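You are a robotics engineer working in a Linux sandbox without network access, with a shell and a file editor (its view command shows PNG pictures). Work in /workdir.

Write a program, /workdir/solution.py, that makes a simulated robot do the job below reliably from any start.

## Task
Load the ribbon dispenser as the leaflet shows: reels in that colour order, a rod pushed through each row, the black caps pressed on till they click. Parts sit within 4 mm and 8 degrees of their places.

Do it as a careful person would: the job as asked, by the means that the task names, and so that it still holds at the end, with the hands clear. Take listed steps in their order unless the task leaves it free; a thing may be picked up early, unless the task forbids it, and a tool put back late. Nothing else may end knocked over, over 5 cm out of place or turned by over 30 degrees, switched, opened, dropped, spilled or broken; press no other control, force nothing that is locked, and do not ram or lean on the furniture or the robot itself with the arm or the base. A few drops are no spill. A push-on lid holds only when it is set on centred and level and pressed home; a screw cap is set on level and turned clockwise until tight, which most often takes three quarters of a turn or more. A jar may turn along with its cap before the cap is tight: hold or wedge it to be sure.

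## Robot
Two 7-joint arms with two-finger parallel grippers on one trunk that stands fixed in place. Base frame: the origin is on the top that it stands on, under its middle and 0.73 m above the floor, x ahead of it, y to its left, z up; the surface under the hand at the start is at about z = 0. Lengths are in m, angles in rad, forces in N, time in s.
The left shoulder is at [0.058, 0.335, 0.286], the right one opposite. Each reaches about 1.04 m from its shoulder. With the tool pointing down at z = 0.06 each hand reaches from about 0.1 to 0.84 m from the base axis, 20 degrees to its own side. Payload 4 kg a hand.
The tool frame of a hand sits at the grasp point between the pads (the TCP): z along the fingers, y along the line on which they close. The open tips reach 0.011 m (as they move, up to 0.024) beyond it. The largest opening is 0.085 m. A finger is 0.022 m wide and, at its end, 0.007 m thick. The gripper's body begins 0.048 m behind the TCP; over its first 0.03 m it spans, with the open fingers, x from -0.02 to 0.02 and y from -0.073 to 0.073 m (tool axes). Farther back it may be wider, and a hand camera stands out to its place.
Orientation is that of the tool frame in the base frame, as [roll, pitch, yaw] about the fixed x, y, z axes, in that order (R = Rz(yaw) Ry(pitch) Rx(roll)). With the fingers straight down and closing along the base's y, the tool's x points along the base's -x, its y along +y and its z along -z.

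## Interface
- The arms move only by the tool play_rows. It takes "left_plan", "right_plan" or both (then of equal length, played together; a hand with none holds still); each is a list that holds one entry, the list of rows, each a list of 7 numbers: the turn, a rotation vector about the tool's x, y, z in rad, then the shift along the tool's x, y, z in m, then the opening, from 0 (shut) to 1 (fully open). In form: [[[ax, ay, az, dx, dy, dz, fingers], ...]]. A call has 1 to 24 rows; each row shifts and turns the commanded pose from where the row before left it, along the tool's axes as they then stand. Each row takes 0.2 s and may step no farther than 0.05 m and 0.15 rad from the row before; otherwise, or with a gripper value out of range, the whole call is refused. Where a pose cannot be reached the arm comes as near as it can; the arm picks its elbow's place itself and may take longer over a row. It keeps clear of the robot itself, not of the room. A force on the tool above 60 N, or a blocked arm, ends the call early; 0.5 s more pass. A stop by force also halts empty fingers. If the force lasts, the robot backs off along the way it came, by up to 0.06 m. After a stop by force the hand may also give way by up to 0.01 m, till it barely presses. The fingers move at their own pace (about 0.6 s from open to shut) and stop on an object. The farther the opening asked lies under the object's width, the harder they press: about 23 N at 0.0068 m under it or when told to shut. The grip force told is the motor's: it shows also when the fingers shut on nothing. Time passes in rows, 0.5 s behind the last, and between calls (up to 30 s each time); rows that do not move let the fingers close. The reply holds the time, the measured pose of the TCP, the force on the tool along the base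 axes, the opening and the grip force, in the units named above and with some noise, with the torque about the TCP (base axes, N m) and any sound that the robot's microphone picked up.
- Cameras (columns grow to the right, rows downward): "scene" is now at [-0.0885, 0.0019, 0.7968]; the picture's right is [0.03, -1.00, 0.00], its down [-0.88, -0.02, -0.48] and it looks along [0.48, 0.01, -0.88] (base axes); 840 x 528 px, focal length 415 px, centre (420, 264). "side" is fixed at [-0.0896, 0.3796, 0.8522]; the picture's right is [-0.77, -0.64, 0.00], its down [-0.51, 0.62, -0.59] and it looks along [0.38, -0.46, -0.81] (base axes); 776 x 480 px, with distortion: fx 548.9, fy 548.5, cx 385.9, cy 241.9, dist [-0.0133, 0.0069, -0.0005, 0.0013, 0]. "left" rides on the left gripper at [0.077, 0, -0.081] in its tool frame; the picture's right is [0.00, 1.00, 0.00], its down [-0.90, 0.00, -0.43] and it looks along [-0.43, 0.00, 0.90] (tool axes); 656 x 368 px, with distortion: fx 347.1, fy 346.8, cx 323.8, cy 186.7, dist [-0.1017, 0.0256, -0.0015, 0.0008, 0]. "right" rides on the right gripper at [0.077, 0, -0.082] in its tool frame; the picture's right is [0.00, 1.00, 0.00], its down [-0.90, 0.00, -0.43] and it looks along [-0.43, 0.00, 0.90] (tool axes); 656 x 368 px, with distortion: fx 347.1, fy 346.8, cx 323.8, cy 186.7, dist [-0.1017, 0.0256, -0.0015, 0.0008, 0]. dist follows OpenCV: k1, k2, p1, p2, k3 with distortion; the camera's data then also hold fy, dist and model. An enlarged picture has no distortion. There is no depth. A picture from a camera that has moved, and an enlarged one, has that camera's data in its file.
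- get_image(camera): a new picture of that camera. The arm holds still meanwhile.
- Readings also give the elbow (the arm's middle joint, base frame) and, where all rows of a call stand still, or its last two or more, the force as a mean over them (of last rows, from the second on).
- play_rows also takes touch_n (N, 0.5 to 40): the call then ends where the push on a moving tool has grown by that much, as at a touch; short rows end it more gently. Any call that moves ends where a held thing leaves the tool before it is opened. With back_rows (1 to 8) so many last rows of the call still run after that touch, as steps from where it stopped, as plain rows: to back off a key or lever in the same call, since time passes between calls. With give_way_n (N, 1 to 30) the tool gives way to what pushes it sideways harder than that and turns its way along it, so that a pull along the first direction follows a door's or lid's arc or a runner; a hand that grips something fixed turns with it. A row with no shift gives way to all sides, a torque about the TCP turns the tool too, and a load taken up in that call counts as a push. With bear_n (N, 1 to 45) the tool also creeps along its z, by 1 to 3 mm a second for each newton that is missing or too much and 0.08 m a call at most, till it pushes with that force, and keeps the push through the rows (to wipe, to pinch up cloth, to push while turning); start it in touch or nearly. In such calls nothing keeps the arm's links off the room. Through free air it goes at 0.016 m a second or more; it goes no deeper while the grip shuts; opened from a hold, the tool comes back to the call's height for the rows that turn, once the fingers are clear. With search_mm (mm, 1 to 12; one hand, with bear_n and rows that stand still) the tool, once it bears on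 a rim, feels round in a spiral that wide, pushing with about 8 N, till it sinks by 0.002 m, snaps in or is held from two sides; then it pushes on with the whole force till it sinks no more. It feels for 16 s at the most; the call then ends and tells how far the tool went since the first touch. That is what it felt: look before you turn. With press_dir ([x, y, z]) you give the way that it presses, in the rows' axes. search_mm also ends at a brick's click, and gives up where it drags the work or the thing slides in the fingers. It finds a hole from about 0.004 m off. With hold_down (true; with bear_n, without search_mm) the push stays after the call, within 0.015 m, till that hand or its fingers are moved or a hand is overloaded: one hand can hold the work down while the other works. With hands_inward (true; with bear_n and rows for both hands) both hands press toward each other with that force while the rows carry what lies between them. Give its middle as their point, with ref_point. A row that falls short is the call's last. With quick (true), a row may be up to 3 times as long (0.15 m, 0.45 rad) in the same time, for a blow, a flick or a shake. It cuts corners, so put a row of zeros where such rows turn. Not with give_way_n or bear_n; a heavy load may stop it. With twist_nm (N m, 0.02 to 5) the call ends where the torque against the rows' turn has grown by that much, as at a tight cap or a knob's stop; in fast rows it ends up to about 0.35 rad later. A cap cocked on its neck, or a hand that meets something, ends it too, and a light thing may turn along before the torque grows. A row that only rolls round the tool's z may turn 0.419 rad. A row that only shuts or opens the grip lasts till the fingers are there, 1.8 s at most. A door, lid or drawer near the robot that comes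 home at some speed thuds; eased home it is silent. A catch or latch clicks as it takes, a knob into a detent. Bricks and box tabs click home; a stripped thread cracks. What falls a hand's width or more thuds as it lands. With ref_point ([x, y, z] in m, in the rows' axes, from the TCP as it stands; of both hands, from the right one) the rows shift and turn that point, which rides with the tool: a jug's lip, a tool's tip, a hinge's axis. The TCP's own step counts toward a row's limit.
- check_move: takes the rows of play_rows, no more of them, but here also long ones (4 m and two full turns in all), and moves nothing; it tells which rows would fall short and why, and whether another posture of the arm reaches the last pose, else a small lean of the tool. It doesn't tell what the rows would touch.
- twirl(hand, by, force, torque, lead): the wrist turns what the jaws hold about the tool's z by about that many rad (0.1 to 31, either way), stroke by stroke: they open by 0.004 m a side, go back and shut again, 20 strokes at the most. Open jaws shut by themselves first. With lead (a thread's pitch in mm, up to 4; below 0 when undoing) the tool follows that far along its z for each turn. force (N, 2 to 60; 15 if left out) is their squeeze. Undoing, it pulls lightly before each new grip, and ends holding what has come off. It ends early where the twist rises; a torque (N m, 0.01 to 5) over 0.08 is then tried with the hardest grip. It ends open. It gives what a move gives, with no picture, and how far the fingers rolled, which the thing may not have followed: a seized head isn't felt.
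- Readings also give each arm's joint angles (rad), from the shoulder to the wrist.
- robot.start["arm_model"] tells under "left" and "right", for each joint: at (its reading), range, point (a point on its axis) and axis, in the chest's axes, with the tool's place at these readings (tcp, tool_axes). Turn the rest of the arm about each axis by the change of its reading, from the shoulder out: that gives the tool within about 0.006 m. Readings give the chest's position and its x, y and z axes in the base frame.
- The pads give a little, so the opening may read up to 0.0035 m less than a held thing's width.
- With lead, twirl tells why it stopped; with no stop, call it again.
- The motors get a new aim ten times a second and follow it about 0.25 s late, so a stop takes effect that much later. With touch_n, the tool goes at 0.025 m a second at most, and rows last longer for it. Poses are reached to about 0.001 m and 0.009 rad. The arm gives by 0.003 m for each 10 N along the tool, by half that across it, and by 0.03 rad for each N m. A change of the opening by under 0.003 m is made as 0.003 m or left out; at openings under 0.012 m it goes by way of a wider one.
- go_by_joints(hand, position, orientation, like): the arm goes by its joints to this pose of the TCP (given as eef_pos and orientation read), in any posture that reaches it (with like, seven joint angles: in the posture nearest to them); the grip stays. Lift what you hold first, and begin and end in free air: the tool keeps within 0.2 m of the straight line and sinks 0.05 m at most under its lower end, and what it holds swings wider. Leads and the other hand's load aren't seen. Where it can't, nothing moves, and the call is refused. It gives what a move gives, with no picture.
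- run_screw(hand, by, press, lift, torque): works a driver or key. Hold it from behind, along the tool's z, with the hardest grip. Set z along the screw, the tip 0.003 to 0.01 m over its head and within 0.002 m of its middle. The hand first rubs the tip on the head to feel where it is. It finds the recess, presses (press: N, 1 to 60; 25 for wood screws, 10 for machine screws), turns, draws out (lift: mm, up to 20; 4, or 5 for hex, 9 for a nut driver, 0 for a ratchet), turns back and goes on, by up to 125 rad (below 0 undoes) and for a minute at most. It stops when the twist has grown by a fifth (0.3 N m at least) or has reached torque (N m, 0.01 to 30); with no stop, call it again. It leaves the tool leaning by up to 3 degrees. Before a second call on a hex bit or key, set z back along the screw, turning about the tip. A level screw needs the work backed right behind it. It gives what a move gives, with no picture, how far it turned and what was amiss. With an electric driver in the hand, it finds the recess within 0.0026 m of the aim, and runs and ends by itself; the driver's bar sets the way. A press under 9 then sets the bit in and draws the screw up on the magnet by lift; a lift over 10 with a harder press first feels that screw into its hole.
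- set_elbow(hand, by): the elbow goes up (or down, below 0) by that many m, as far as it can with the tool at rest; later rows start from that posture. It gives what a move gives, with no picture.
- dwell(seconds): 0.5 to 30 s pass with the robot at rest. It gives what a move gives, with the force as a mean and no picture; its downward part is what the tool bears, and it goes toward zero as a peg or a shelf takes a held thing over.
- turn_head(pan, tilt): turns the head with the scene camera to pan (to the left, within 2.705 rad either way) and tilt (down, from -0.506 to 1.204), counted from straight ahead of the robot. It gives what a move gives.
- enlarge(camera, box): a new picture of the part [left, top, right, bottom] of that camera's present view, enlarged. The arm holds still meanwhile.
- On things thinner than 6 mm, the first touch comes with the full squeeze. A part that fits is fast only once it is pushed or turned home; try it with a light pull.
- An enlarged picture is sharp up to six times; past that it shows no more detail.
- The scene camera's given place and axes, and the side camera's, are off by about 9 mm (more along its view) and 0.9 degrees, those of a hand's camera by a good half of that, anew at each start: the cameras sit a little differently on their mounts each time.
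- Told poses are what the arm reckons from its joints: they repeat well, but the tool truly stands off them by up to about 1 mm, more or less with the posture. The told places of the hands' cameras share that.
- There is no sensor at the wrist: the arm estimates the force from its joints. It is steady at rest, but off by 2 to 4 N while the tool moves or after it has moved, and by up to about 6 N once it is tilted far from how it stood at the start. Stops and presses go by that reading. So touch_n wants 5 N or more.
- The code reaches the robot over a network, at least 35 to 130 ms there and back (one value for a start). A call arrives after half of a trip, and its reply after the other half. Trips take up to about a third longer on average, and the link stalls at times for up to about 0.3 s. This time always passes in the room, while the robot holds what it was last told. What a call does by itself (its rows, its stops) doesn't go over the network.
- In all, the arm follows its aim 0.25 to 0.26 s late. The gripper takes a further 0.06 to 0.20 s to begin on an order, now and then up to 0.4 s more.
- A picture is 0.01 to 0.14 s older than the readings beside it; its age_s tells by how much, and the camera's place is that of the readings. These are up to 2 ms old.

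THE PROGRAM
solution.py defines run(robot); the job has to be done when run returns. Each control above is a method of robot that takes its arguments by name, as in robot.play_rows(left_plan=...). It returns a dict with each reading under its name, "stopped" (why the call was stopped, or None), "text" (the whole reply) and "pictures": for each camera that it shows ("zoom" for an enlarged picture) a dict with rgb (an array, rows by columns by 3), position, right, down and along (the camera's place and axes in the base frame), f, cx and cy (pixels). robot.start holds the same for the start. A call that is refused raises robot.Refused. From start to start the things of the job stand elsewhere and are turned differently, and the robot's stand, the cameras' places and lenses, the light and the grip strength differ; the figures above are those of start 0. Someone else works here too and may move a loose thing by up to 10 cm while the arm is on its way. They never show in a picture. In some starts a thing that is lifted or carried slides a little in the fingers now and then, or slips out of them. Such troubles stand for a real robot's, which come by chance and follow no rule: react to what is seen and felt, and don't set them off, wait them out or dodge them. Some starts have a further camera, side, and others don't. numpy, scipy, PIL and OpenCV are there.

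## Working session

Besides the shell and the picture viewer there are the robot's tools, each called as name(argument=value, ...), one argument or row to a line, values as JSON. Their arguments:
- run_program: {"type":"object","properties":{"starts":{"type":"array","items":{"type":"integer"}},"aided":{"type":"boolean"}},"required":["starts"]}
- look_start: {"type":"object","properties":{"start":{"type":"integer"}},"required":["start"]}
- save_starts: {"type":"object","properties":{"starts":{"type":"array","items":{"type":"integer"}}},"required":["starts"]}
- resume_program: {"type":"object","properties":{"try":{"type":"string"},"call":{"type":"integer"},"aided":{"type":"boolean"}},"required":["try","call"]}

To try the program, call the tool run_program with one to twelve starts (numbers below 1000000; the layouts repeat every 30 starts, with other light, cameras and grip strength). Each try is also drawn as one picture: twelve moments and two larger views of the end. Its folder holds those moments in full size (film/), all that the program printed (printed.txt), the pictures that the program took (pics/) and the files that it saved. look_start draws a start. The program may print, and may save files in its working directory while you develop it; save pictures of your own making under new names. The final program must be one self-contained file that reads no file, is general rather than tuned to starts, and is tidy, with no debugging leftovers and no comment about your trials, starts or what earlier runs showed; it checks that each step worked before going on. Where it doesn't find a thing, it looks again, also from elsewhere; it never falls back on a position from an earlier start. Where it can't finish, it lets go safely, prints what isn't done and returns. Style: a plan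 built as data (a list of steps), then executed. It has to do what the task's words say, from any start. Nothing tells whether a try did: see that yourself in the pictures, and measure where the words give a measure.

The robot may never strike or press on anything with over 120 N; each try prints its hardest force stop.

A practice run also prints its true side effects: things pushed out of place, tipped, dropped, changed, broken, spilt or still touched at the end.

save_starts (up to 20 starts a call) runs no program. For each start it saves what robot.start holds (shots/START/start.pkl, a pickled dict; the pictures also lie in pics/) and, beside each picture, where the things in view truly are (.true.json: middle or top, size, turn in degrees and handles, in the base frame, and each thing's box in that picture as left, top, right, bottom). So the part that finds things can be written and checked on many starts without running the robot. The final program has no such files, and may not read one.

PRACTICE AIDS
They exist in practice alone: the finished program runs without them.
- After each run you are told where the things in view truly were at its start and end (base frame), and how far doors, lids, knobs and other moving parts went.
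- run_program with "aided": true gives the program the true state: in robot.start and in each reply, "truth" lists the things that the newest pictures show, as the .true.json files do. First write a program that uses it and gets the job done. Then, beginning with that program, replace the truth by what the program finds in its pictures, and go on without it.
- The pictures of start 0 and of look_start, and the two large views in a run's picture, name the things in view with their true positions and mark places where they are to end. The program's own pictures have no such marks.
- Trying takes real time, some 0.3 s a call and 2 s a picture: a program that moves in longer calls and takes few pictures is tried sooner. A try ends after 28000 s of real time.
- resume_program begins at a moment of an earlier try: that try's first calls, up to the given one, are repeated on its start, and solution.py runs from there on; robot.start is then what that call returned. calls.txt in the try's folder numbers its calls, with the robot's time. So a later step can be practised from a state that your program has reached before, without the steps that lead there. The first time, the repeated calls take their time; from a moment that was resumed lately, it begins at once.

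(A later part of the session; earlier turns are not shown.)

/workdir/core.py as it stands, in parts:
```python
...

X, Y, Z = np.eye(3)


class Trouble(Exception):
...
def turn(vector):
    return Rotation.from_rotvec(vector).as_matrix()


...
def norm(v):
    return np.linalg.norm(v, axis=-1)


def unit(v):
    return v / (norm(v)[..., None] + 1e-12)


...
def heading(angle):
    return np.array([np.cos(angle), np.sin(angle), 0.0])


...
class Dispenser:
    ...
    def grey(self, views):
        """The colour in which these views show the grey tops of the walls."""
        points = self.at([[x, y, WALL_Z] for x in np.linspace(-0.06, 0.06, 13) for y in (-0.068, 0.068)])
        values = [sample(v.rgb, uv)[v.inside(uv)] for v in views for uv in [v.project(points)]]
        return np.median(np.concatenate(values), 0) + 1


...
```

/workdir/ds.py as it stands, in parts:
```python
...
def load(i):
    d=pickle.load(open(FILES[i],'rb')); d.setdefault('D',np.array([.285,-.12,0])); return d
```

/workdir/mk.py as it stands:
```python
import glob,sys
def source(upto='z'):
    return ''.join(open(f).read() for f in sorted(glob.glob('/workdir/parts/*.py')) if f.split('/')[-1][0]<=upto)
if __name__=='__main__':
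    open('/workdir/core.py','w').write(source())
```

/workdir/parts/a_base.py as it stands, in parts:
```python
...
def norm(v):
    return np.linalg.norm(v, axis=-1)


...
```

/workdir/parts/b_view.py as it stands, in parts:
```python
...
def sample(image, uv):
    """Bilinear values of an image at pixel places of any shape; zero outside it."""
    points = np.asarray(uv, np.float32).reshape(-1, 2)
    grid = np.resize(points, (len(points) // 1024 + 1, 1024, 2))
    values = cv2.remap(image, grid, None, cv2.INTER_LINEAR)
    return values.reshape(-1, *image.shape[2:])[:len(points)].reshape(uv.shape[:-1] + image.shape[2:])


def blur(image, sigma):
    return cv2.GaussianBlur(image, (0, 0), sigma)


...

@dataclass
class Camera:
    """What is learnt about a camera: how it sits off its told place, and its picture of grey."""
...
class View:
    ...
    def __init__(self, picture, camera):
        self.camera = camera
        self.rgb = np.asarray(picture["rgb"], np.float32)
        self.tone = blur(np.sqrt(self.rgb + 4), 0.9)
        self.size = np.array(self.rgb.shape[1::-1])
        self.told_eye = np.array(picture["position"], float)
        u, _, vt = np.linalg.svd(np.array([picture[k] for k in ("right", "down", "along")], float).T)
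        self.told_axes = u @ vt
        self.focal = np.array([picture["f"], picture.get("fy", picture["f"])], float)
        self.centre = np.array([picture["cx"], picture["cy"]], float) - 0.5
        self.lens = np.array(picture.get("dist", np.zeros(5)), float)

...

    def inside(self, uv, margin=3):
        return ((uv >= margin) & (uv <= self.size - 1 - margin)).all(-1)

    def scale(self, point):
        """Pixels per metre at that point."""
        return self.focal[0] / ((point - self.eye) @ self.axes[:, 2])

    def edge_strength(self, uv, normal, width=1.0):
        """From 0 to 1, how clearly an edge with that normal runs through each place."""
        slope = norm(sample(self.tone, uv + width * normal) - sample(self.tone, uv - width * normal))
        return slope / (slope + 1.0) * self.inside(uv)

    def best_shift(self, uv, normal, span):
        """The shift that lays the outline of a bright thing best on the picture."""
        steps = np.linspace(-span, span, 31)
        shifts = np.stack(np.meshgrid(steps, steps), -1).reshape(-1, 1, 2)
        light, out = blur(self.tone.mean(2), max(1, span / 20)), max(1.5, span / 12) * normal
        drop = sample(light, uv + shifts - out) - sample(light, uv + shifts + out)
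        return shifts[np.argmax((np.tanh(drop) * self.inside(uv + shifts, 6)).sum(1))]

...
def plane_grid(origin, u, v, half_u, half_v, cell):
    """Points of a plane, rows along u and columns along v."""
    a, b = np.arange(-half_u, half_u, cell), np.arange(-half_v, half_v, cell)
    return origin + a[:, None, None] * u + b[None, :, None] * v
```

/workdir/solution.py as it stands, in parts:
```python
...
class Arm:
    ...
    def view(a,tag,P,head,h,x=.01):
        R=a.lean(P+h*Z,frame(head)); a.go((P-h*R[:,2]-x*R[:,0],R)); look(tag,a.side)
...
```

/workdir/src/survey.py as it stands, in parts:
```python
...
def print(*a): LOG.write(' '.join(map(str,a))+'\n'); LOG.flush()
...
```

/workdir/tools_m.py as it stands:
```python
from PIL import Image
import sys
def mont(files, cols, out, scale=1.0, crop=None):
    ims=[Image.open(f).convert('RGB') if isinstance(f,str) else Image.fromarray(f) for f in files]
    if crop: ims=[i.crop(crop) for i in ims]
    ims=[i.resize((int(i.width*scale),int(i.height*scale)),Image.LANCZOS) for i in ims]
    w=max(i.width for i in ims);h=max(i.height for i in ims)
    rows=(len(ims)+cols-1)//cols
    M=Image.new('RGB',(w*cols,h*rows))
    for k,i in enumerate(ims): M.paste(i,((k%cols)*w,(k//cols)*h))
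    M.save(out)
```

View /workdir/v/a.png

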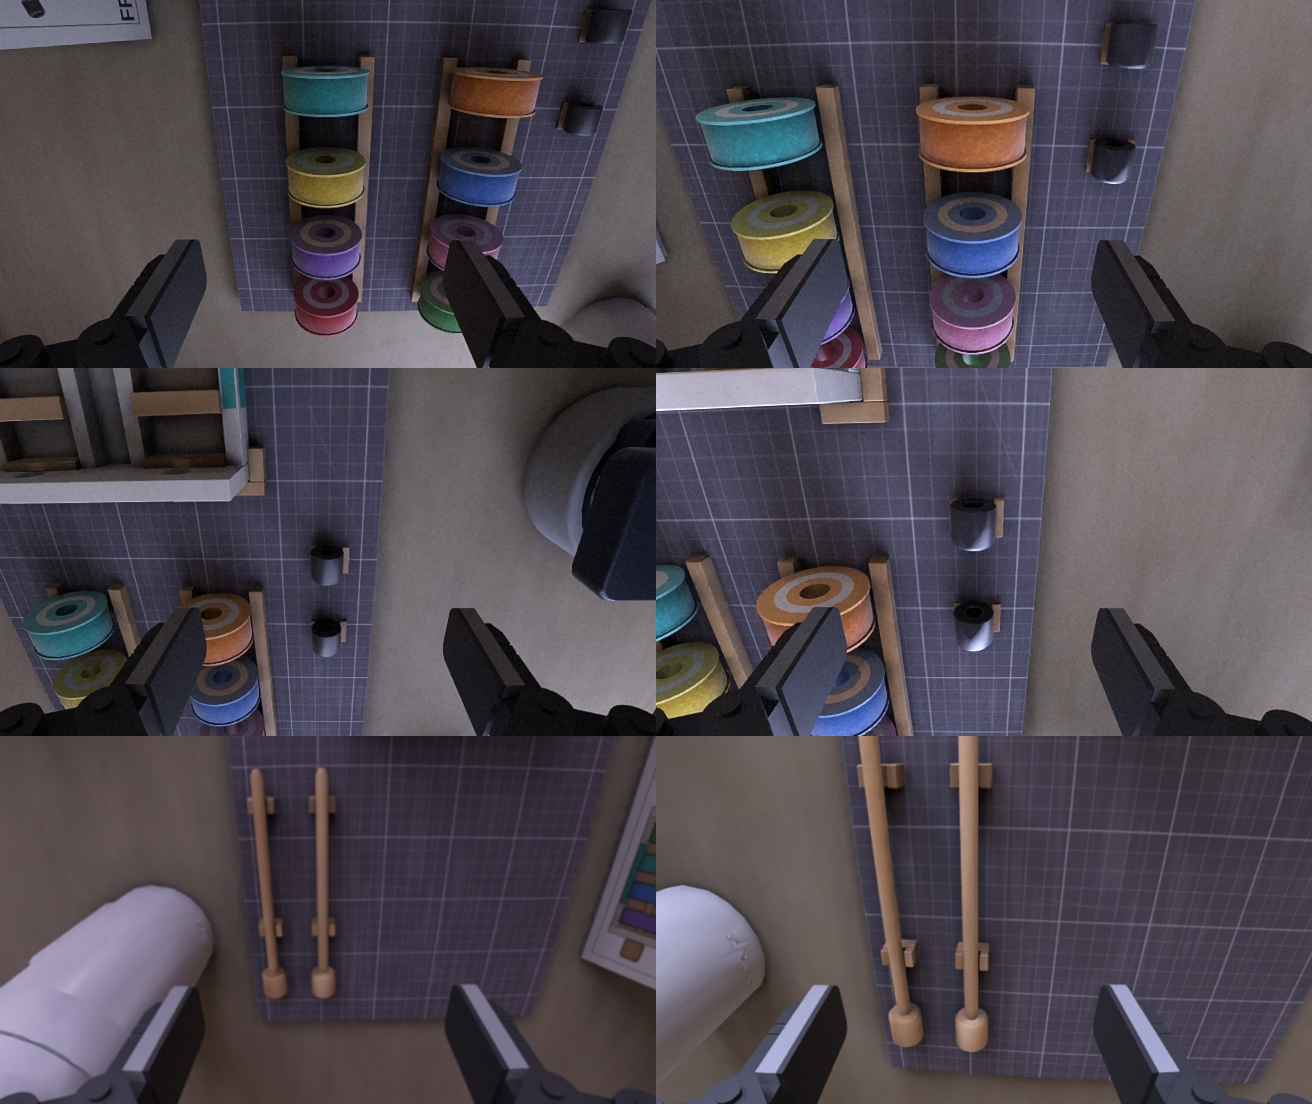

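```bash
cd /workdir; python3 - <<'E'
import re
s=open('parts/b_view.py').read()
a=s.index('@dataclass\nclass Camera'); b=s.index('    def inside(')
s=s[:a]+'''def climb(score, states, spread, levels, tidy=lambda states: states):
    """Improves the best of many states by random steps, ever smaller on ever sharper pictures."""
    for coarseness, keep in levels:
        values = score(states, coarseness)
        best = np.argsort(-values)[:keep]
        states, values = states[best], values[best]
        shape = (len(states), 360 // len(states))
        for _ in range(6):
            steps = RANDOM.normal(size=(*shape, len(spread))) * RANDOM.uniform(0.2, 1.3, (*shape, 1))
            tries = tidy((states[:, None] + coarseness * spread * steps).reshape(-1, len(spread)))
            scores = np.column_stack([values, score(tries, coarseness).reshape(shape)])
            tries = np.concatenate([states[:, None], tries.reshape(*shape, -1)], 1)
            states, values = tries[np.arange(len(states)), scores.argmax(1)], scores.max(1)
    return states[np.argmax(values)], values.max()


# Colours as (red against blue, green against both) in logarithms, counted from a dull grey,
# and the least share of that which is left in shade or sheen.
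DULL = np.array([0.03, -0.08])
RIBBONS = {"red": (0.47, -0.35), "orange": (0.69, 0.11), "yellow": (0.63, 0.36), "green": (-0.15, 0.51),
           "teal": (-0.66, 0.42), "blue": (-0.68, 0.04), "purple": (-0.30, -0.28), "pink": (0.08, -0.22)}
PALETTE = {**{name: (tint, 0.7) for name, tint in RIBBONS.items()},
           "wood": ((0.27, 0.09), 0.9), "table": ((0.08, 0.08), 0), "board": ((-0.12, 0), 0)}


def colour_tables():
    """For each colour, how likely it is at each place of the plane of tints."""
    tints = np.stack(np.meshgrid(*[np.linspace(-2, 2, 401)] * 2), -1)
    odds = {}
    for name, (tint, least) in PALETTE.items():
        share = np.clip(tints @ tint / np.dot(tint, tint), least, 1.8 if name in RIBBONS else 1.2)
        odds[name] = (1 + (norm(tints - share[..., None] * tint) / 0.08) ** 2) ** -4
    return {name: np.float32(value / sum(odds.values())) for name, value in odds.items()}


COLOURS = colour_tables()


@dataclass
class Camera:
    """What is learnt about a camera: how it sits off its told place, and its picture of grey."""
    name: str
    mount: np.ndarray = field(default_factory=lambda: np.zeros(6))
    grey: np.ndarray = field(default_factory=lambda: np.ones(3))


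class View:
    """One picture, freed of distortion, and the geometry of the camera that took it."""

    def __init__(self, picture, camera):
        self.camera = camera
        self.told_eye = np.array(picture["position"], float)
        u, _, vt = np.linalg.svd(np.array([picture[k] for k in ("right", "down", "along")], float).T)
        self.told_axes = u @ vt
        self.focal = float(picture["f"])
        self.centre = np.array([picture["cx"], picture["cy"]], float) - 0.5
        self.rgb = np.asarray(picture["rgb"], np.float32)
        if np.any(picture.get("dist", 0)):
            told, plain = (np.array([[self.focal, 0, self.centre[0]], [0, f, self.centre[1]], [0, 0, 1]])
                           for f in (picture["fy"], self.focal))
            self.rgb = cv2.undistort(self.rgb, told, np.array(picture["dist"], float), None, plain)
        self.tone = blur(np.sqrt(self.rgb + 4), 0.9)
        self.size = np.array(self.rgb.shape[1::-1])

    @property
    def eye(self):
        return self.told_eye + self.told_axes @ self.camera.mount[:3]

    @property
    def axes(self):
        return self.told_axes @ turn(self.camera.mount[3:])

    def project(self, points):
        local = (points - self.eye) @ self.axes
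        return local[..., :2] / np.maximum(local[..., 2:], 0.005) * self.focal + self.centre

    def ray(self, uv):
        return unit(self.axes @ [*(uv - self.centre) / self.focal, 1])

    def likeness(self, colour, point):
        """From 0 to 1, how much each pixel has that colour; black is judged at the size it has there."""
        light = np.log((blur(self.rgb, 1.0) + 3) / np.float32(self.camera.grey))
        if colour == "black":
            shade, shrink = light.max(2), min(1, 500 / self.scale(point))
            small = cv2.resize(np.uint8(np.clip(160 + 40 * shade, 0, 255)), None, fx=shrink, fy=shrink)
            around = (np.float32(cv2.resize(cv2.medianBlur(small, 31), tuple(self.size))) - 160) / 40
            return np.clip((around - shade - 0.05) / 0.5, 0, 1)
        tint = light @ np.float32([[2 ** -0.5, -6 ** -0.5], [0, 2 * 6 ** -0.5], [-2 ** -0.5, -6 ** -0.5]]) - DULL
        return sample(COLOURS[colour], 200 + 100 * tint) * np.clip(light.max(2) + 2.6, 0, 1)

'''+s[b:]
s=s.replace('self.focal[0]','self.focal')
a=s.index('    def edge_strength'); b=s.index('    def best_shift')
s=s[:a]+s[b:]
open('parts/b_view.py','w').write(s)
s=open('parts/a_base.py').read()
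s=s.replace("X, Y, Z = np.eye(3)\n","X, Y, Z = np.eye(3)\nRANDOM = np.random.default_rng(0)\n")
open('parts/a_base.py','w').write(s)
E
cat > parts/d_parts.py <<'E'
# ---------------------------------------------------------------- reels, rods and caps

@dataclass(frozen=True)
class Kind:
    """A sort of part, turned about its axis. The axis points to a rod's tip and out of a cap's bore."""
    name: str
    bodies: tuple  # cylinders: radius, from, to, and the count of points on each side line
    rings: tuple  # circles on the ends: radius, place along the axis, and the way that they face
    hand: str
    width: float  # where it is gripped
    opening: float  # of the fingers, to go round it
    depth: float  # of its axis beyond the TCP
    grips: tuple  # places along the axis to grip it by, the best first
    sure: float  # least score of a match that is believed

    @property
    def reach(self):
        return max(np.hypot(radius, end) for radius, *ends, _ in self.bodies for end in ends)


REEL = Kind("reel", ((0.024, -0.010, 0.010, 2),),
            tuple((radius, 0.010 * way, way) for radius in (0.0065, 0.017) for way in (1, -1)),
            "left", 0.048, 0.066, 0.013, (0, 0.005, -0.005), 0.4)
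ROD = Kind("rod", ((0.004, -0.0675, 0.0895, 14), (0.010, -0.0915, -0.0675, 5)), (),
           "right", 0.008, 0.020, 0.019, (-0.0085, -0.025, -0.045, 0.010), 0.4)
CAP = Kind("cap", ((0.00975, -0.009, 0.009, 7),), (),
           "left", 0.0195, 0.034, 0.020, (-0.005,), 0.4)
ROD_TIP, ROD_NECK, ROD_END, CAP_END = 0.0915, -0.0675, -0.0915, 0.009
COARSE_TO_FINE = ((0.003, 40), (0.0015, 15), (0.0007, 4), (0.0003, 1))


class Outline:
    """The edges of a kind of part as one view would show them, for many poses at once."""

    def __init__(self, kind, colour, view, point):
        self.view, self.scale, self.layers = view, view.scale(point), {}
        self.image = np.dstack([view.tone, view.likeness(colour, point)])
        rows = []  # place along the axis, radius, angle from the eye, facing (0: side line), body's middle, rim
        for radius, start, end, count in kind.bodies:
            rows += [(t, radius, side * np.pi / 2, 0, (start + end) / 2, 1)
                     for t in np.linspace(start, end, count + 2)[1:-1] for side in (1, -1)]
            rows += [(t, radius, angle, way, (start + end) / 2, 1) for t, way in ((start, -1), (end, 1))
                     for angle in round_of(20 if radius > 0.005 else 6)]
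        rows += [(t, radius, angle, way, t, 0) for radius, t, way in kind.rings for angle in round_of(6)]
        self.along, self.radius, angle, self.facing, self.middle, rim = np.float32(rows).T
        self.rim, self.side, self.cos = rim > 0, self.facing == 0, np.cos(angle)
        self.points = np.column_stack([self.along, self.radius * self.cos, self.radius * np.sin(angle)])
        self.ways = np.column_stack([self.side, -np.sin(angle) * ~self.side, self.cos * ~self.side])

    def trace(self, states):
        """Pixel places, outward normals and bodies' middles, and which points show and which bound."""
        centre = np.float32((states[:, :3] - self.view.eye) @ self.view.axes)
        axis = np.float32(states[:, 3:] @ self.view.axes)
        eye_along = -(centre * axis).sum(1, keepdims=True)
        to_eye = -centre - eye_along * axis
        axes = np.stack([axis, unit(to_eye), np.cross(axis, unit(to_eye))], 1)
        points, ways = centre[:, None] + self.points @ axes, self.ways @ axes
        middle = centre[:, None] + self.middle[:, None] * axis[:, None]
        xy, middle = (p[..., :2] / np.maximum(p[..., 2:], 0.005) for p in (points, middle))
        normal = unit(ways[..., :2] - xy * ways[..., 2:])[..., ::-1] * np.float32([1, -1])
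        normal *= np.sign((normal * (xy - middle)).sum(-1, keepdims=True))
        face = (eye_along - self.along) * self.facing > 0
        flank = self.rim & (self.cos * norm(to_eye)[:, None] > self.radius)
        side = self.side & (norm(to_eye)[:, None] > self.radius)
        uv, middle = (p * self.view.focal + np.float32(self.view.centre) for p in (xy, middle))
        return uv, normal, middle, face | flank | side, self.rim & (face != flank) | side

    def score(self, states, coarseness):
        """From 0 to 1, how well the picture bears out each pose by its edges and its colour."""
        width = max(0.9, coarseness * self.scale * 0.6)
        if coarseness not in self.layers:
            self.layers[coarseness] = blur(self.image, 0.8 * width)
        uv, normal, middle, shown, bound = self.trace(states)
        inner, outer, core = (sample(self.layers[coarseness], places) for places in
                              (uv - 1.3 * width * normal, uv + 1.3 * width * normal, (uv + middle) / 2))
        step, inside = inner - outer, self.view.inside(uv, 2 + 1.3 * width)
        slope = norm(step[..., :3])
        edges = (slope / (slope + 1.5) * inside * shown).sum(1) / shown.sum(1)
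        colour = ((0.75 * step[..., 3] + 0.25 * core[..., 3]) * inside * bound).sum(1) / bound.sum(1)
        return 0.6 * edges + 0.4 * colour


def round_of(count):
    return (np.arange(count) + 0.5) * 2 * np.pi / count


def with_unit_axes(states):
    return np.column_stack([states[:, :3], unit(states[:, 3:])])


@dataclass(eq=False)
class Part:
    """One reel, rod or cap, and where it was last seen."""
    kind: Kind
    colour: str
    centre: np.ndarray = None
    axis: np.ndarray = None

    def __str__(self):
        return f"{self.colour} {self.kind.name}"

    def at(self, along):
        return self.centre + along * self.axis

    def distance(self, points):
        along = (points - self.centre) @ self.axis
        across = norm(points - self.centre - along[..., None] * self.axis)
        outs = [np.stack([across - radius, np.maximum(start - along, along - end)], -1)
                for radius, start, end, _ in self.kind.bodies]
        return np.min([norm(np.maximum(out, 0)) + np.minimum(out.max(-1), 0) for out in outs], 0)

    def match(self, views, states, tidy=with_unit_axes, levels=COARSE_TO_FINE):
        """The part as these views show it, sought from those poses, and the score of that match."""
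        outlines = [Outline(self.kind, self.colour, view, states[:, :3].mean(0)) for view in views]
        state, score = climb(lambda states, coarseness: np.mean([o.score(states, coarseness) for o in outlines], 0),
                             tidy(states), np.repeat([1, 1.3 / self.kind.reach], 3), levels, tidy)
        return Part(self.kind, self.colour, state[:3], state[3:]), score


def poses_near(centre, spread, axis=None, wobble=0.0, count=1500):
    """Random poses round a place, turned any way unless an axis is given."""
    axes = RANDOM.normal(size=(count, 3))
    return np.column_stack([centre + spread * RANDOM.normal(size=(count, 3)),
                            axes if axis is None else axis + wobble * axes])


E
python3 mk.py
cat > dbg.py <<'E'
from core import *
from tools_m import mont
def draw(part,view,size=260,like=False,pad=1.5):
    o=Outline(part.kind,part.colour,view,part.centre); uv,n,m,sh,bo=o.trace(np.r_[part.centre,part.axis][None])
    c=view.project(part.centre); r=part.kind.reach*view.scale(part.centre)*(pad if part.kind.name!='rod' else 1.1); k=size/2/r
    M=np.array([[k,0,size/2-k*c[0]],[0,k,size/2-k*c[1]]])
    src=np.dstack([o.image[...,3]*255]*3) if like else 255*(view.rgb/255)**.75
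    im=np.ascontiguousarray(np.clip(cv2.warpAffine(np.float32(src),M,(size,size),flags=cv2.INTER_CUBIC),0,255).astype(np.uint8))
    for p,s,b in zip(uv[0],sh[0],bo[0]):
        if s: cv2.circle(im,tuple(int(x*16) for x in M@[*p,1]),16,(0,255,0) if b else (255,255,0),-1,cv2.LINE_AA,4)
    return im
E
cat > t5.py <<'E'
import pickle,ds,time,sys
from dbg import *
np.set_printoptions(precision=1,suppress=True,linewidth=200)
cal=pickle.load(open('cal.pkl','rb')); ims=[]
for i in range(8):
    d=ds.load(i); cams,Ds=cal[i]; D=d['D']; out=[]
    for tag,kind,col,c in [('l_yellow',REEL,'yellow',(52,212,36)),('l_orange',REEL,'orange',(-43,160,36)),('l_purple',REEL,'purple',(52,264,36)),('l_cap',CAP,'black',(-113,124,22)),('r_rod',ROD,'wood',(-82,-218,27))]:
        side='left' if tag[0]=='l' else 'right'; c=D+np.array(c)/1000
        vs=[View(d[tag+str(k)],cams[side]) for k in range(2)]; t=time.time()
        g=c+RANDOM.normal(size=3)*.006
        p,s=Part(kind,col).match(vs,poses_near(g,.008) if kind!=ROD else poses_near(g,.008,Y,.08))
        out.append('%s %.2f %s %s %.1fs'%(col[:3],s,(p.centre-c)*1000,np.degrees(p.axis[[0,2]]*np.sign(p.axis[1])),time.time()-t))
        if i in(1,5): ims+=[draw(p,vs[1]),draw(p,vs[1],like=True)]
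    print(i,*out,sep=' | ')
mont(ims,5,'v/a.png')
E
python3 t5.py
```

```text
0 | yel 0.50 [ 1.   0.3 -3.6] [-0.4 -2.6] 0.3s | ora 0.55 [ 0.1 -0.4 -4.9] [0.2 0.1] 0.3s | pur 0.45 [  0.8  11.2 -12.4] [-4.1 21.4] 0.3s | bla 0.50 [-0.1 36.   1.3] [ 4.1 52.6] 0.2s | woo 0.60 [-0.7  0.1 -2.5] [0.  3.7] 0.4s
1 | yel 0.52 [ 0.6 -0.1 -1.8] [ 0.8 -2.4] 0.3s | ora 0.53 [ 0.4 -0.7 -2.8] [ 0.4 -0.4] 0.3s | pur 0.44 [ 0.7 -0.1 -3.8] [0.6 0.1] 0.3s | bla 0.43 [  0.7 -12.5   1.6] [  5.5 -44.4] 0.3s | woo 0.59 [-0.1 -6.9 -1.5] [0.5 7.7] 0.4s
2 | yel 0.50 [-0.5 -1.1 -1.3] [ 0.6 -0.1] 0.3s | ora 0.54 [-0.5 -0.5 -2.9] [ 0.2 -0.8] 0.3s | pur 0.44 [-0.6 10.1 -3.6] [-2.1 24.4] 0.3s | bla 0.48 [-0.2 -8.8 -4.9] [ -0.3 -56.8] 0.3s | woo 0.55 [-0.8  0.2 -0.4] [-0.   4.1] 0.4s
3 | yel 0.51 [-0.5 -0.2 -1.5] [ 0.3 -2.8] 0.3s | ora 0.55 [-0.5 -0.6 -0.7] [-0.7 -2.7] 0.3s | pur 0.44 [-0.2 11.7 -7.3] [-7. 24.] 0.3s | bla 0.48 [-0.7 36.4  3.3] [  2.  -37.5] 0.2s | woo 0.58 [-0.8  1.7 -0.6] [0.1 3.6] 0.4s
4 | yel 0.48 [-0.5 -0.1 -3.1] [ 0.6 -2.9] 0.3s | ora 0.51 [-0.9 -0.3 -4.5] [ 1.1 -0.1] 0.3s | pur 0.43 [-0.6 -0.7 -2.5] [-0.  -0.1] 0.3s | bla 0.48 [-0.3 -8.6 -4. ] [ -0.6 -56.2] 0.2s | woo 0.45 [-0.6  0.8  1.1] [-0.2  4.7] 0.4s
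5 | yel 0.51 [-0.9  1.6 -2.7] [-0.4 -2.5] 0.3s | ora 0.53 [-1.6  0.9 -0.6] [ 0.3 -2.7] 0.3s | pur 0.46 [-1.1 13.4 -9. ] [-3.7 24.2] 0.3s | bla 0.49 [-1.2 -8.1 -0.8] [  1.1 -56.5] 0.2s | woo 0.59 [-1.7  2.2 -0.1] [0.2 3.8] 0.4s
6 | yel 0.46 [-1.   1.9 -5.3] [0.7 0.2] 0.3s | ora 0.51 [-0.7  1.4 -4.4] [1.  0.3] 0.3s | pur 0.44 [-3.5 12.  -4.7] [ 1.2 23.2] 0.3s | bla 0.47 [-0.5 -7.  -4.3] [  1.3 -56.7] 0.2s | woo 0.58 [-0.6  1.7 -0.9] [0.3 4. ] 0.4s
7 | yel 0.43 [  1.7  16.5 -13.8] [-1.5 26.1] 0.3s | ora 0.54 [ 0.5  0.1 -1.6] [-0.3 -3.1] 0.3s | pur 0.44 [-2.7 10.7 -2.9] [-0.7 24.7] 0.3s | bla 0.46 [ 0.8 -6.3 -0.7] [  0.4 -27. ] 0.2s | woo 0.59 [ 0.4  0.7 -1. ] [-0.1  3.8] 0.3s
```

View /workdir/v/a.png

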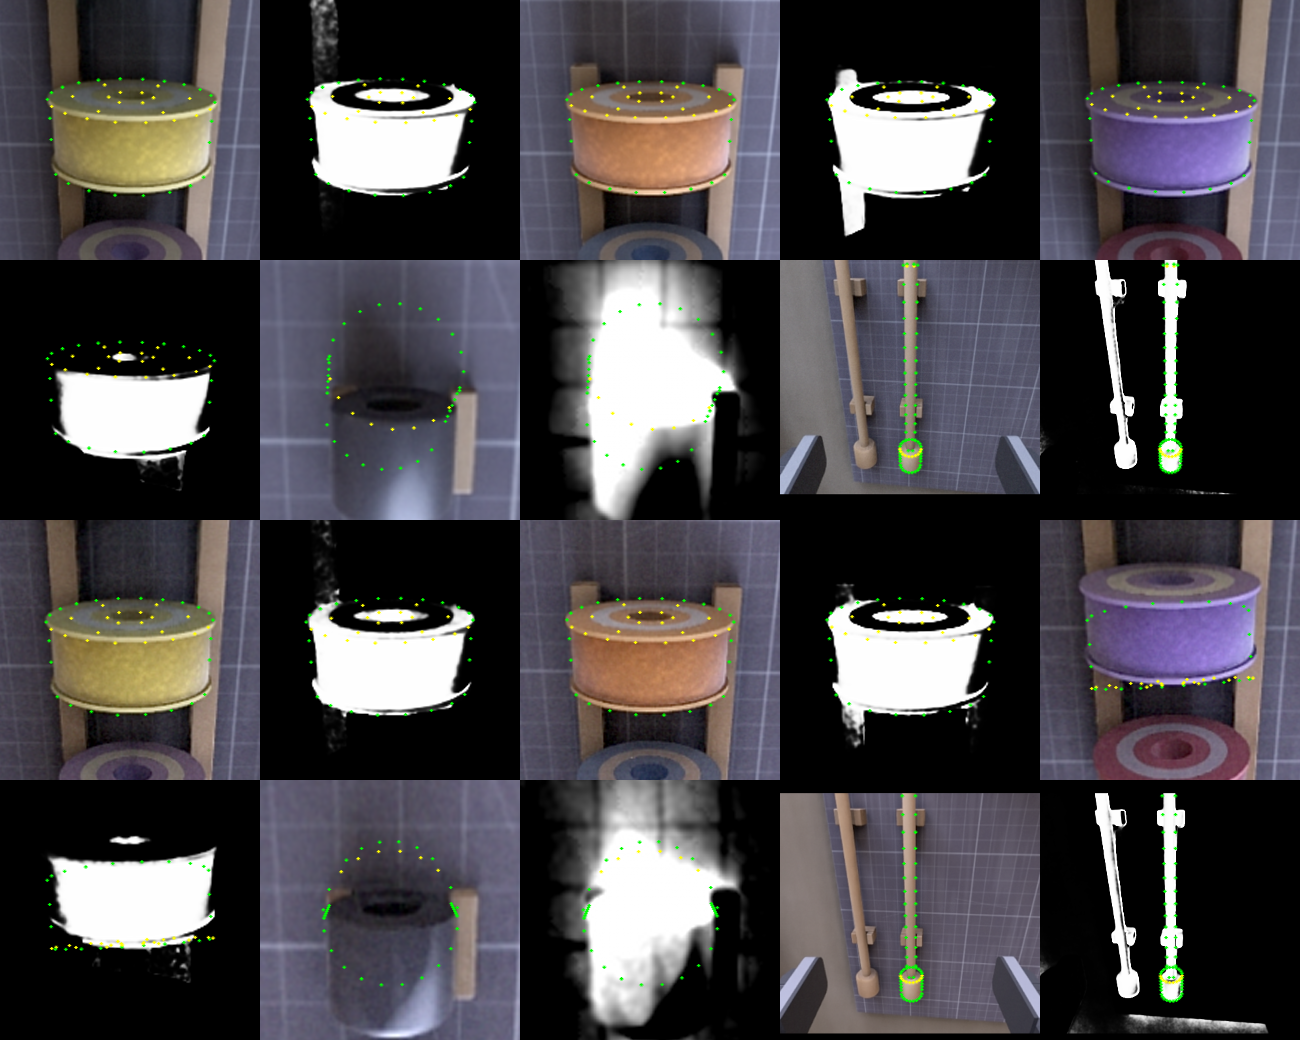

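```bash
cd /workdir; python3 - <<'E'
s=open('parts/d_parts.py').read()
a=s.index('class Outline:'); b=s.index('def round_of')
s=s[:a]+'''class Outline:
    """The edges of a kind of part as one view would show them, for many poses at once."""

    def __init__(self, kind, colour, view, point):
        self.view, self.scale, self.layers = view, view.scale(point), {}
        self.image = np.dstack([view.crisp_edges(point), view.likeness(colour, point)])
        self.colour_weight = 0.15 if colour == "black" else 0.35
        rows = []  # place along the axis, radius, angle from the eye, facing (0: side line), length, body's middle
        for radius, start, end, count in kind.bodies:
            middle, rim_count = (start + end) / 2, 22 if radius > 0.005 else 6
            rows += [(t, min(radius, RIBBON_RADIUS), side * np.pi / 2, 0, (end - start) / count, middle)
                     for t in start + (end - start) * round_of(count) / (2 * np.pi) for side in (1, -1)]
            rows += [(t, radius, angle, way, 2 * np.pi * radius / rim_count, middle)
                     for t, way in ((start, -1), (end, 1)) for angle in round_of(rim_count)]
        rims = len(rows)
        rows += [(t, radius, angle, way, 2 * np.pi * radius / 10, t)
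                 for radius, t, way in kind.rings for angle in round_of(10)]
        self.along, self.radius, angle, self.facing, length, self.middle = np.float32(rows).T
        self.rim, self.side, self.cos = np.arange(len(rows)) < rims, self.facing == 0, np.cos(angle)
        self.weight = length / sum(np.pi * radius + 2 * (end - start) for radius, start, end, _ in kind.bodies)
        self.points = np.column_stack([self.along, self.radius * self.cos, self.radius * np.sin(angle)])
        self.ways = np.column_stack([self.side, -np.sin(angle) * ~self.side, self.cos * ~self.side])

    def trace(self, states):
        """Pixel places, outward normals and bodies' middles; weights as an edge and as a bound."""
        centre = np.float32((states[:, :3] - self.view.eye) @ self.view.axes)
        axis = np.float32(states[:, 3:] @ self.view.axes)
        eye_along = -(centre * axis).sum(1, keepdims=True)
        to_eye = -centre - eye_along * axis
        axes = np.stack([axis, unit(to_eye), np.cross(axis, unit(to_eye))], 1)
        points, ways = centre[:, None] + self.points @ axes, self.ways @ axes
        middle = centre[:, None] + self.middle[:, None] * axis[:, None]
        xy, middle = (p[..., :2] / np.maximum(p[..., 2:], 0.005) for p in (points, middle))
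        normal = (ways[..., :2] - xy * ways[..., 2:])[..., ::-1] * np.float32([1, -1])
        length = norm(normal) + 1e-6
        normal *= (np.sign((normal * (xy - middle)).sum(-1)) / length)[..., None]
        face = (eye_along - self.along) * self.facing / norm(centre)[:, None]
        flank = self.rim & (self.cos * norm(to_eye)[:, None] > self.radius)
        edge = np.where(flank | self.side, 1, np.clip(4 * face, 0, 1) * np.where(self.rim, 1, 0.5))
        bound = self.rim & ((face > 0) != flank) | self.side
        uv, middle = (p * self.view.focal + np.float32(self.view.centre) for p in (xy, middle))
        weight = self.weight * np.minimum(length, 1)
        return uv, normal, middle, edge * weight, bound * weight

    def score(self, states, coarseness):
        """From about 0 to 1, how well the picture bears out each pose by its edges and its colour."""
        width = max(1.0, 0.6 * coarseness * self.scale)
        if coarseness not in self.layers:
            layer = blur(self.image, width)
            layer[..., :2] *= 2.5 * width
            layer[..., :2] /= np.maximum(1, norm(layer[..., :2]))[..., None]
            self.layers[coarseness] = layer
        uv, normal, middle, edge, bound = self.trace(states)
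        gap = (1.5 * width + 0.0005 * self.scale) * normal
        on, inner, outer, core = (sample(self.layers[coarseness], places) for places in
                                  (uv, uv - gap, uv + gap, (uv + middle) / 2))
        (x, y), inside = np.moveaxis(normal, -1, 0), self.view.inside(uv, 4)
        aligned = np.maximum(on[..., 0] * (x * x - y * y) + on[..., 1] * 2 * x * y, 0)
        edges = (aligned * inside * edge).sum(1) / (edge.sum(1) + 0.5)
        colour = (((inner + core) / 2 - outer)[..., 2] * inside * bound).sum(1) / bound.sum(1)
        return (1 - self.colour_weight) * edges * 1.4 + self.colour_weight * colour


'''+s[b:]
s=s.replace("COARSE_TO_FINE = ((0.003, 40), (0.0015, 15), (0.0007, 4), (0.0003, 1))","RIBBON_RADIUS = 0.023\nCOARSE_TO_FINE = ((0.003, 120), (0.0015, 60), (0.0008, 20), (0.0004, 5), (0.0002, 1))")
s=s.replace("(0.024, -0.010, 0.010, 2)","(0.024, -0.010, 0.010, 3)").replace("count=1500","count=4000")
open('parts/d_parts.py','w').write(s)
s=open('parts/b_view.py').read()
s=s.replace("360 // len(states)","max(6, 400 // len(states))")
s=s.replace('''    def likeness(''','''    def crisp_edges(self, point):
        """Thin, sharp edges as vectors at twice their normal's angle, without the board's fine lines."""
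        size = 2 * int(0.00055 * self.scale(point) + 0.5) + 1
        tone = cv2.morphologyEx(self.tone, cv2.MORPH_OPEN, np.ones((size, size), np.uint8))
        gx, gy = (cv2.Sobel(tone, -1, *order) / 8 for order in ((1, 0), (0, 1)))
        ridge = cv2.Canny(np.int16(100 * gx), np.int16(100 * gy), 5, 10, L2gradient=True) > 0
        doubled = np.dstack([(gx * gx - gy * gy).sum(2), 2 * (gx * gy).sum(2)])
        return doubled * (ridge / (norm(doubled) + 0.06))[..., None]

    def likeness(''')
open('parts/b_view.py','w').write(s)
s=open('parts/a_base.py').read()
s=s.replace("np.linalg.norm(v, axis=-1)","np.sqrt(np.einsum(\"...i,...i\", v, v))")
open('parts/a_base.py','w').write(s)
s=open('dbg.py').read()
s=s.replace("np.dstack([o.image[...,3]*255]*3)","np.dstack([norm(o.image[...,:2])*400]*2+[o.image[...,2]*255])")
open('dbg.py','w').write(s)
E
python3 mk.py; python3 t5.py
```

```text
0 | yel 0.66 [ 0.6 -1.2  0.8] [-0.3  0. ] 0.6s | ora 0.63 [ 0.4 -1.4 -0.1] [-0.2 -0.1] 0.6s | pur 0.61 [ 0.7 -1.5  1.4] [-0.2  0.4] 0.6s | bla 0.59 [ 0.1  0.1 -3.3] [-0.5 -0.6] 0.4s | woo 0.68 [-0.7  4.4 -1. ] [-0.1  2.2] 0.6s
1 | yel 0.67 [ 0.5 -1.4  0.7] [ 0.5 -0. ] 0.6s | ora 0.66 [ 0.5 -1.8  2.1] [0.3 0.2] 0.6s | pur 0.59 [ 0.9 -1.2  1.4] [0.6 0.4] 0.6s | bla 0.54 [ 0.4 -0.5 -1.7] [ 0.8 -0.4] 0.4s | woo 0.68 [-0.2  4.2 -0.9] [0.1 2. ] 0.6s
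2 | yel 0.69 [-0.6 -1.9  1.6] [-0.2  0.5] 0.6s | ora 0.67 [-0.3 -1.4  0.6] [-0.2 -0.3] 0.6s | pur 0.59 [-0.5 -1.7  1.5] [-0.4  0.5] 0.6s | bla 0.59 [-0.4  0.1 -4. ] [-0.1 -2.1] 0.4s | woo 0.65 [-1.2  1.  -1. ] [-0.2  3.3] 0.6s
3 | yel 0.67 [-0.5 -1.9  2.9] [-0.7  0.4] 0.6s | ora 0.67 [-0.5 -1.8  1.9] [-1.4 -0. ] 0.6s | pur 0.57 [-0.5 -1.7  2.4] [-1.   0.1] 0.6s | bla 0.52 [-0.9  0.4 -4.1] [-0.5 -1.7] 0.4s | woo 0.68 [-0.8  4.6  0.3] [-0.   2.6] 0.6s
4 | yel 0.68 [-0.5 -2.1  1.6] [0.2 0.3] 0.6s | ora 0.67 [-0.6 -2.1  1.6] [0.6 0.3] 0.6s | pur 0.58 [-0.5 -1.9  1.3] [0.5 0.2] 0.6s | bla 0.53 [-0.7  1.1 -5.5] [ 0.3 -1.4] 0.4s | woo 0.52 [-0.6  1.6  0.1] [-0.4  3.9] 0.7s
5 | yel 0.68 [-1.3  0.1  1.4] [0.1 0.3] 0.6s | ora 0.66 [-1.5  0.   1.5] [-0.7 -0.3] 0.6s | pur 0.62 [-1.3 -0.3  2. ] [-0.3  0.2] 0.6s | bla 0.57 [-1.4  0.9 -1.6] [-1.  -1.2] 0.4s | woo 0.66 [-1.8  4.9 -0.1] [0.  2.2] 0.7s
6 | yel 0.62 [-1.   0.1  1.7] [-0.1  0.4] 0.6s | ora 0.64 [-0.7 -0.1  2. ] [ 0. -0.] 0.6s | pur 0.55 [-0.8  0.2  1.4] [0.2 0.3] 0.6s | bla 0.58 [-0.8  1.4 -2.9] [ 0.9 -0.7] 0.4s | woo 0.65 [-0.6  5.2 -0.1] [0.3 2.5] 0.6s
7 | yel 0.63 [ 1.3  0.6 -2.9] [-0.4 -2.7] 0.6s | ora 0.66 [ 0.6 -1.3  1.5] [-1.  -0.5] 0.6s | pur 0.58 [ 0.4 -1.4  2.2] [-0.8  0.2] 0.6s | bla 0.58 [ 0.7  0.7 -3.7] [-0.8 -0.9] 0.4s | woo 0.66 [0.4 3.8 0.3] [-0.2  3. ] 0.6s
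```

View /workdir/v/a.png

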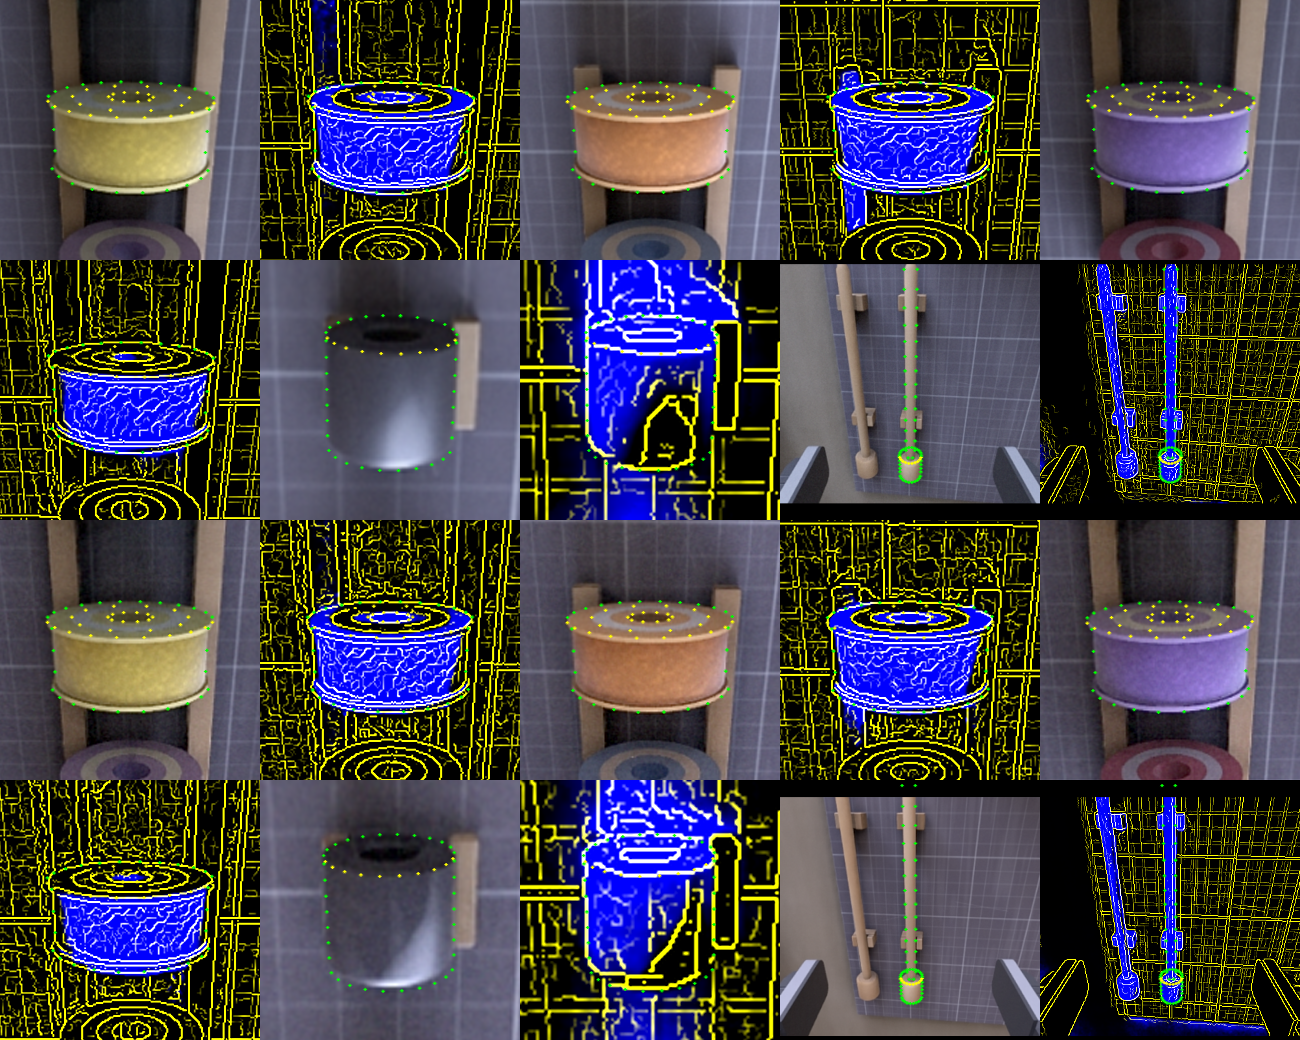

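```bash
cd /workdir; python3 - <<'E'
import json,pickle,ds
from dbg import *
for i in range(0,30):
    T=json.load(open(f'shots/{i}/pics/000_scene.true.json')); T=T if isinstance(T,list) else T.get('things',T)
    l=[t for t in T if 'leaflet' in t['name']]; y=[t for t in T if 'yellow' in t['name']][0]
    if l and i%4==0: print(i,{k:v for k,v in l[0].items() if k not in('name','box')},np.round(np.array(y['centre'])-[.052,.212,.036],3))
cal=pickle.load(open('cal.pkl','rb')); d=ds.load(2); v=View(d['z_leaf'],cal[2][0]['scene'])
uv=np.array([[267,73],[837,78],[746,448],[276,442]],float)
def pts(x):
    n=heading(x[2]); r=np.cross(n,Z); up=Z*np.cos(x[3])+n*np.sin(x[3]); o=np.array([x[0],x[1],0.001]); return o,r,up
def f(x):
    o,r,up=pts(x); w,h=x[4:6]; return (v.project(np.array([o-r*w/2+up*h,o+r*w/2+up*h,o+r*w/2,o-r*w/2]))-uv).ravel()
s=least_squares(f,[.45,-.1,0,.3,.42,.27]); print(s.x,s.fun.round(1),d['D'])
o,r,up=pts(s.x); h=s.x[5]
g=plane_grid(o+up*h/2,-up,r,.15,.22,.0005); mont([sample(v.rgb,v.project(g)).astype(np.uint8)],1,'v/a.png')
E
python3 -c "
import pickle;s=pickle.load(open('/workdir/shots/0/start.pkl','rb'));print(s['arm_model']['left'])"
```

```text
0 {'centre': [0.599, -0.146, 0.133], 'size': [0.42, 0.193, 0.265], 'yaw': -90.0, 'tilt': 0, 'foot_top_z': [0.0, 0.265]} [ 0.335 -0.07   0.   ]
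4 {'centre': [0.554, 0.026, 0.133], 'size': [0.42, 0.193, 0.265], 'yaw': -87.0, 'tilt': 0, 'foot_top_z': [0.0, 0.265]} [ 0.285 -0.02   0.   ]
8 {'centre': [0.59, -0.088, 0.133], 'size': [0.42, 0.193, 0.265], 'yaw': -89.0, 'tilt': 0, 'foot_top_z': [0.0, 0.265]} [ 0.335 -0.07   0.   ]
12 {'centre': [0.526, -0.018, 0.133], 'size': [0.42, 0.193, 0.265], 'yaw': -91.0, 'tilt': 0, 'foot_top_z': [0.0, 0.265]} [ 0.285 -0.02   0.   ]
16 {'centre': [0.551, -0.022, 0.133], 'size': [0.42, 0.193, 0.265], 'yaw': -91.0, 'tilt': 0, 'foot_top_z': [0.0, 0.265]} [ 0.285 -0.02   0.   ]
20 {'centre': [0.587, 0.106, 0.133], 'size': [0.42, 0.193, 0.265], 'yaw': -88.0, 'tilt': 0, 'foot_top_z': [0.0, 0.265]} [0.335 0.03  0.   ]
24 {'centre': [0.545, -0.076, 0.133], 'size': [0.42, 0.193, 0.265], 'yaw': -92.0, 'tilt': 0, 'foot_top_z': [0.0, 0.265]} [ 0.285 -0.02   0.   ]
28 {'centre': [0.59, -0.024, 0.133], 'size': [0.42, 0.193, 0.265], 'yaw': -93.0, 'tilt': 0, 'foot_top_z': [0.0, 0.265]} [ 0.335 -0.07   0.   ]
[ 0.44921212 -0.15045171  0.00443137  0.5213063   0.42437296  0.30247367] [-0.4 -0.3 -0.1  0.3  0.1 -0.   0.5  0. ] [ 0.285 -0.07   0.   ]
{'at': [-0.34016, 0.38956, -0.71646, 1.57795, 0.26162, 1.27374, 2.7262], 'range': [[-3.05433, 3.05433], [-2.19911, 2.19911], [-3.05433, 3.05433], [0.03491, 2.53073], [-3.05433, 3.05433], [-2.04204, 2.04204], [-3.05433, 3.05433]], 'point': [[0.06, 0.33, -0.1283], [0.0582, 0.3351, 0.0], [0.1314, 0.3677, 0.1947], [0.2047, 0.3886, 0.3909], [0.3848, 0.302, 0.3314], [0.4774, 0.2608, 0.3003], [0.4771, 0.2604, 0.1329]], 'axis': [[0.0, 0.0, -1.0], [-0.3336, 0.9427, 0.0], [0.358, 0.1267, 0.9251], [0.3211, 0.9136, -0.2494], [0.8742, -0.3872, -0.293], [0.4044, 0.9146, -0.0021], [-0.0012, -0.0018, -1.0]], 'slides': [False, False, False, False, False, False, False], 'tcp':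 [0.4769, 0.2601, -0.0092], 'tool_axes': [[-1.0, 0.0009, 0.0012], [0.0009, 1.0, -0.0018], [-0.0012, -0.0018, -1.0]]}
```

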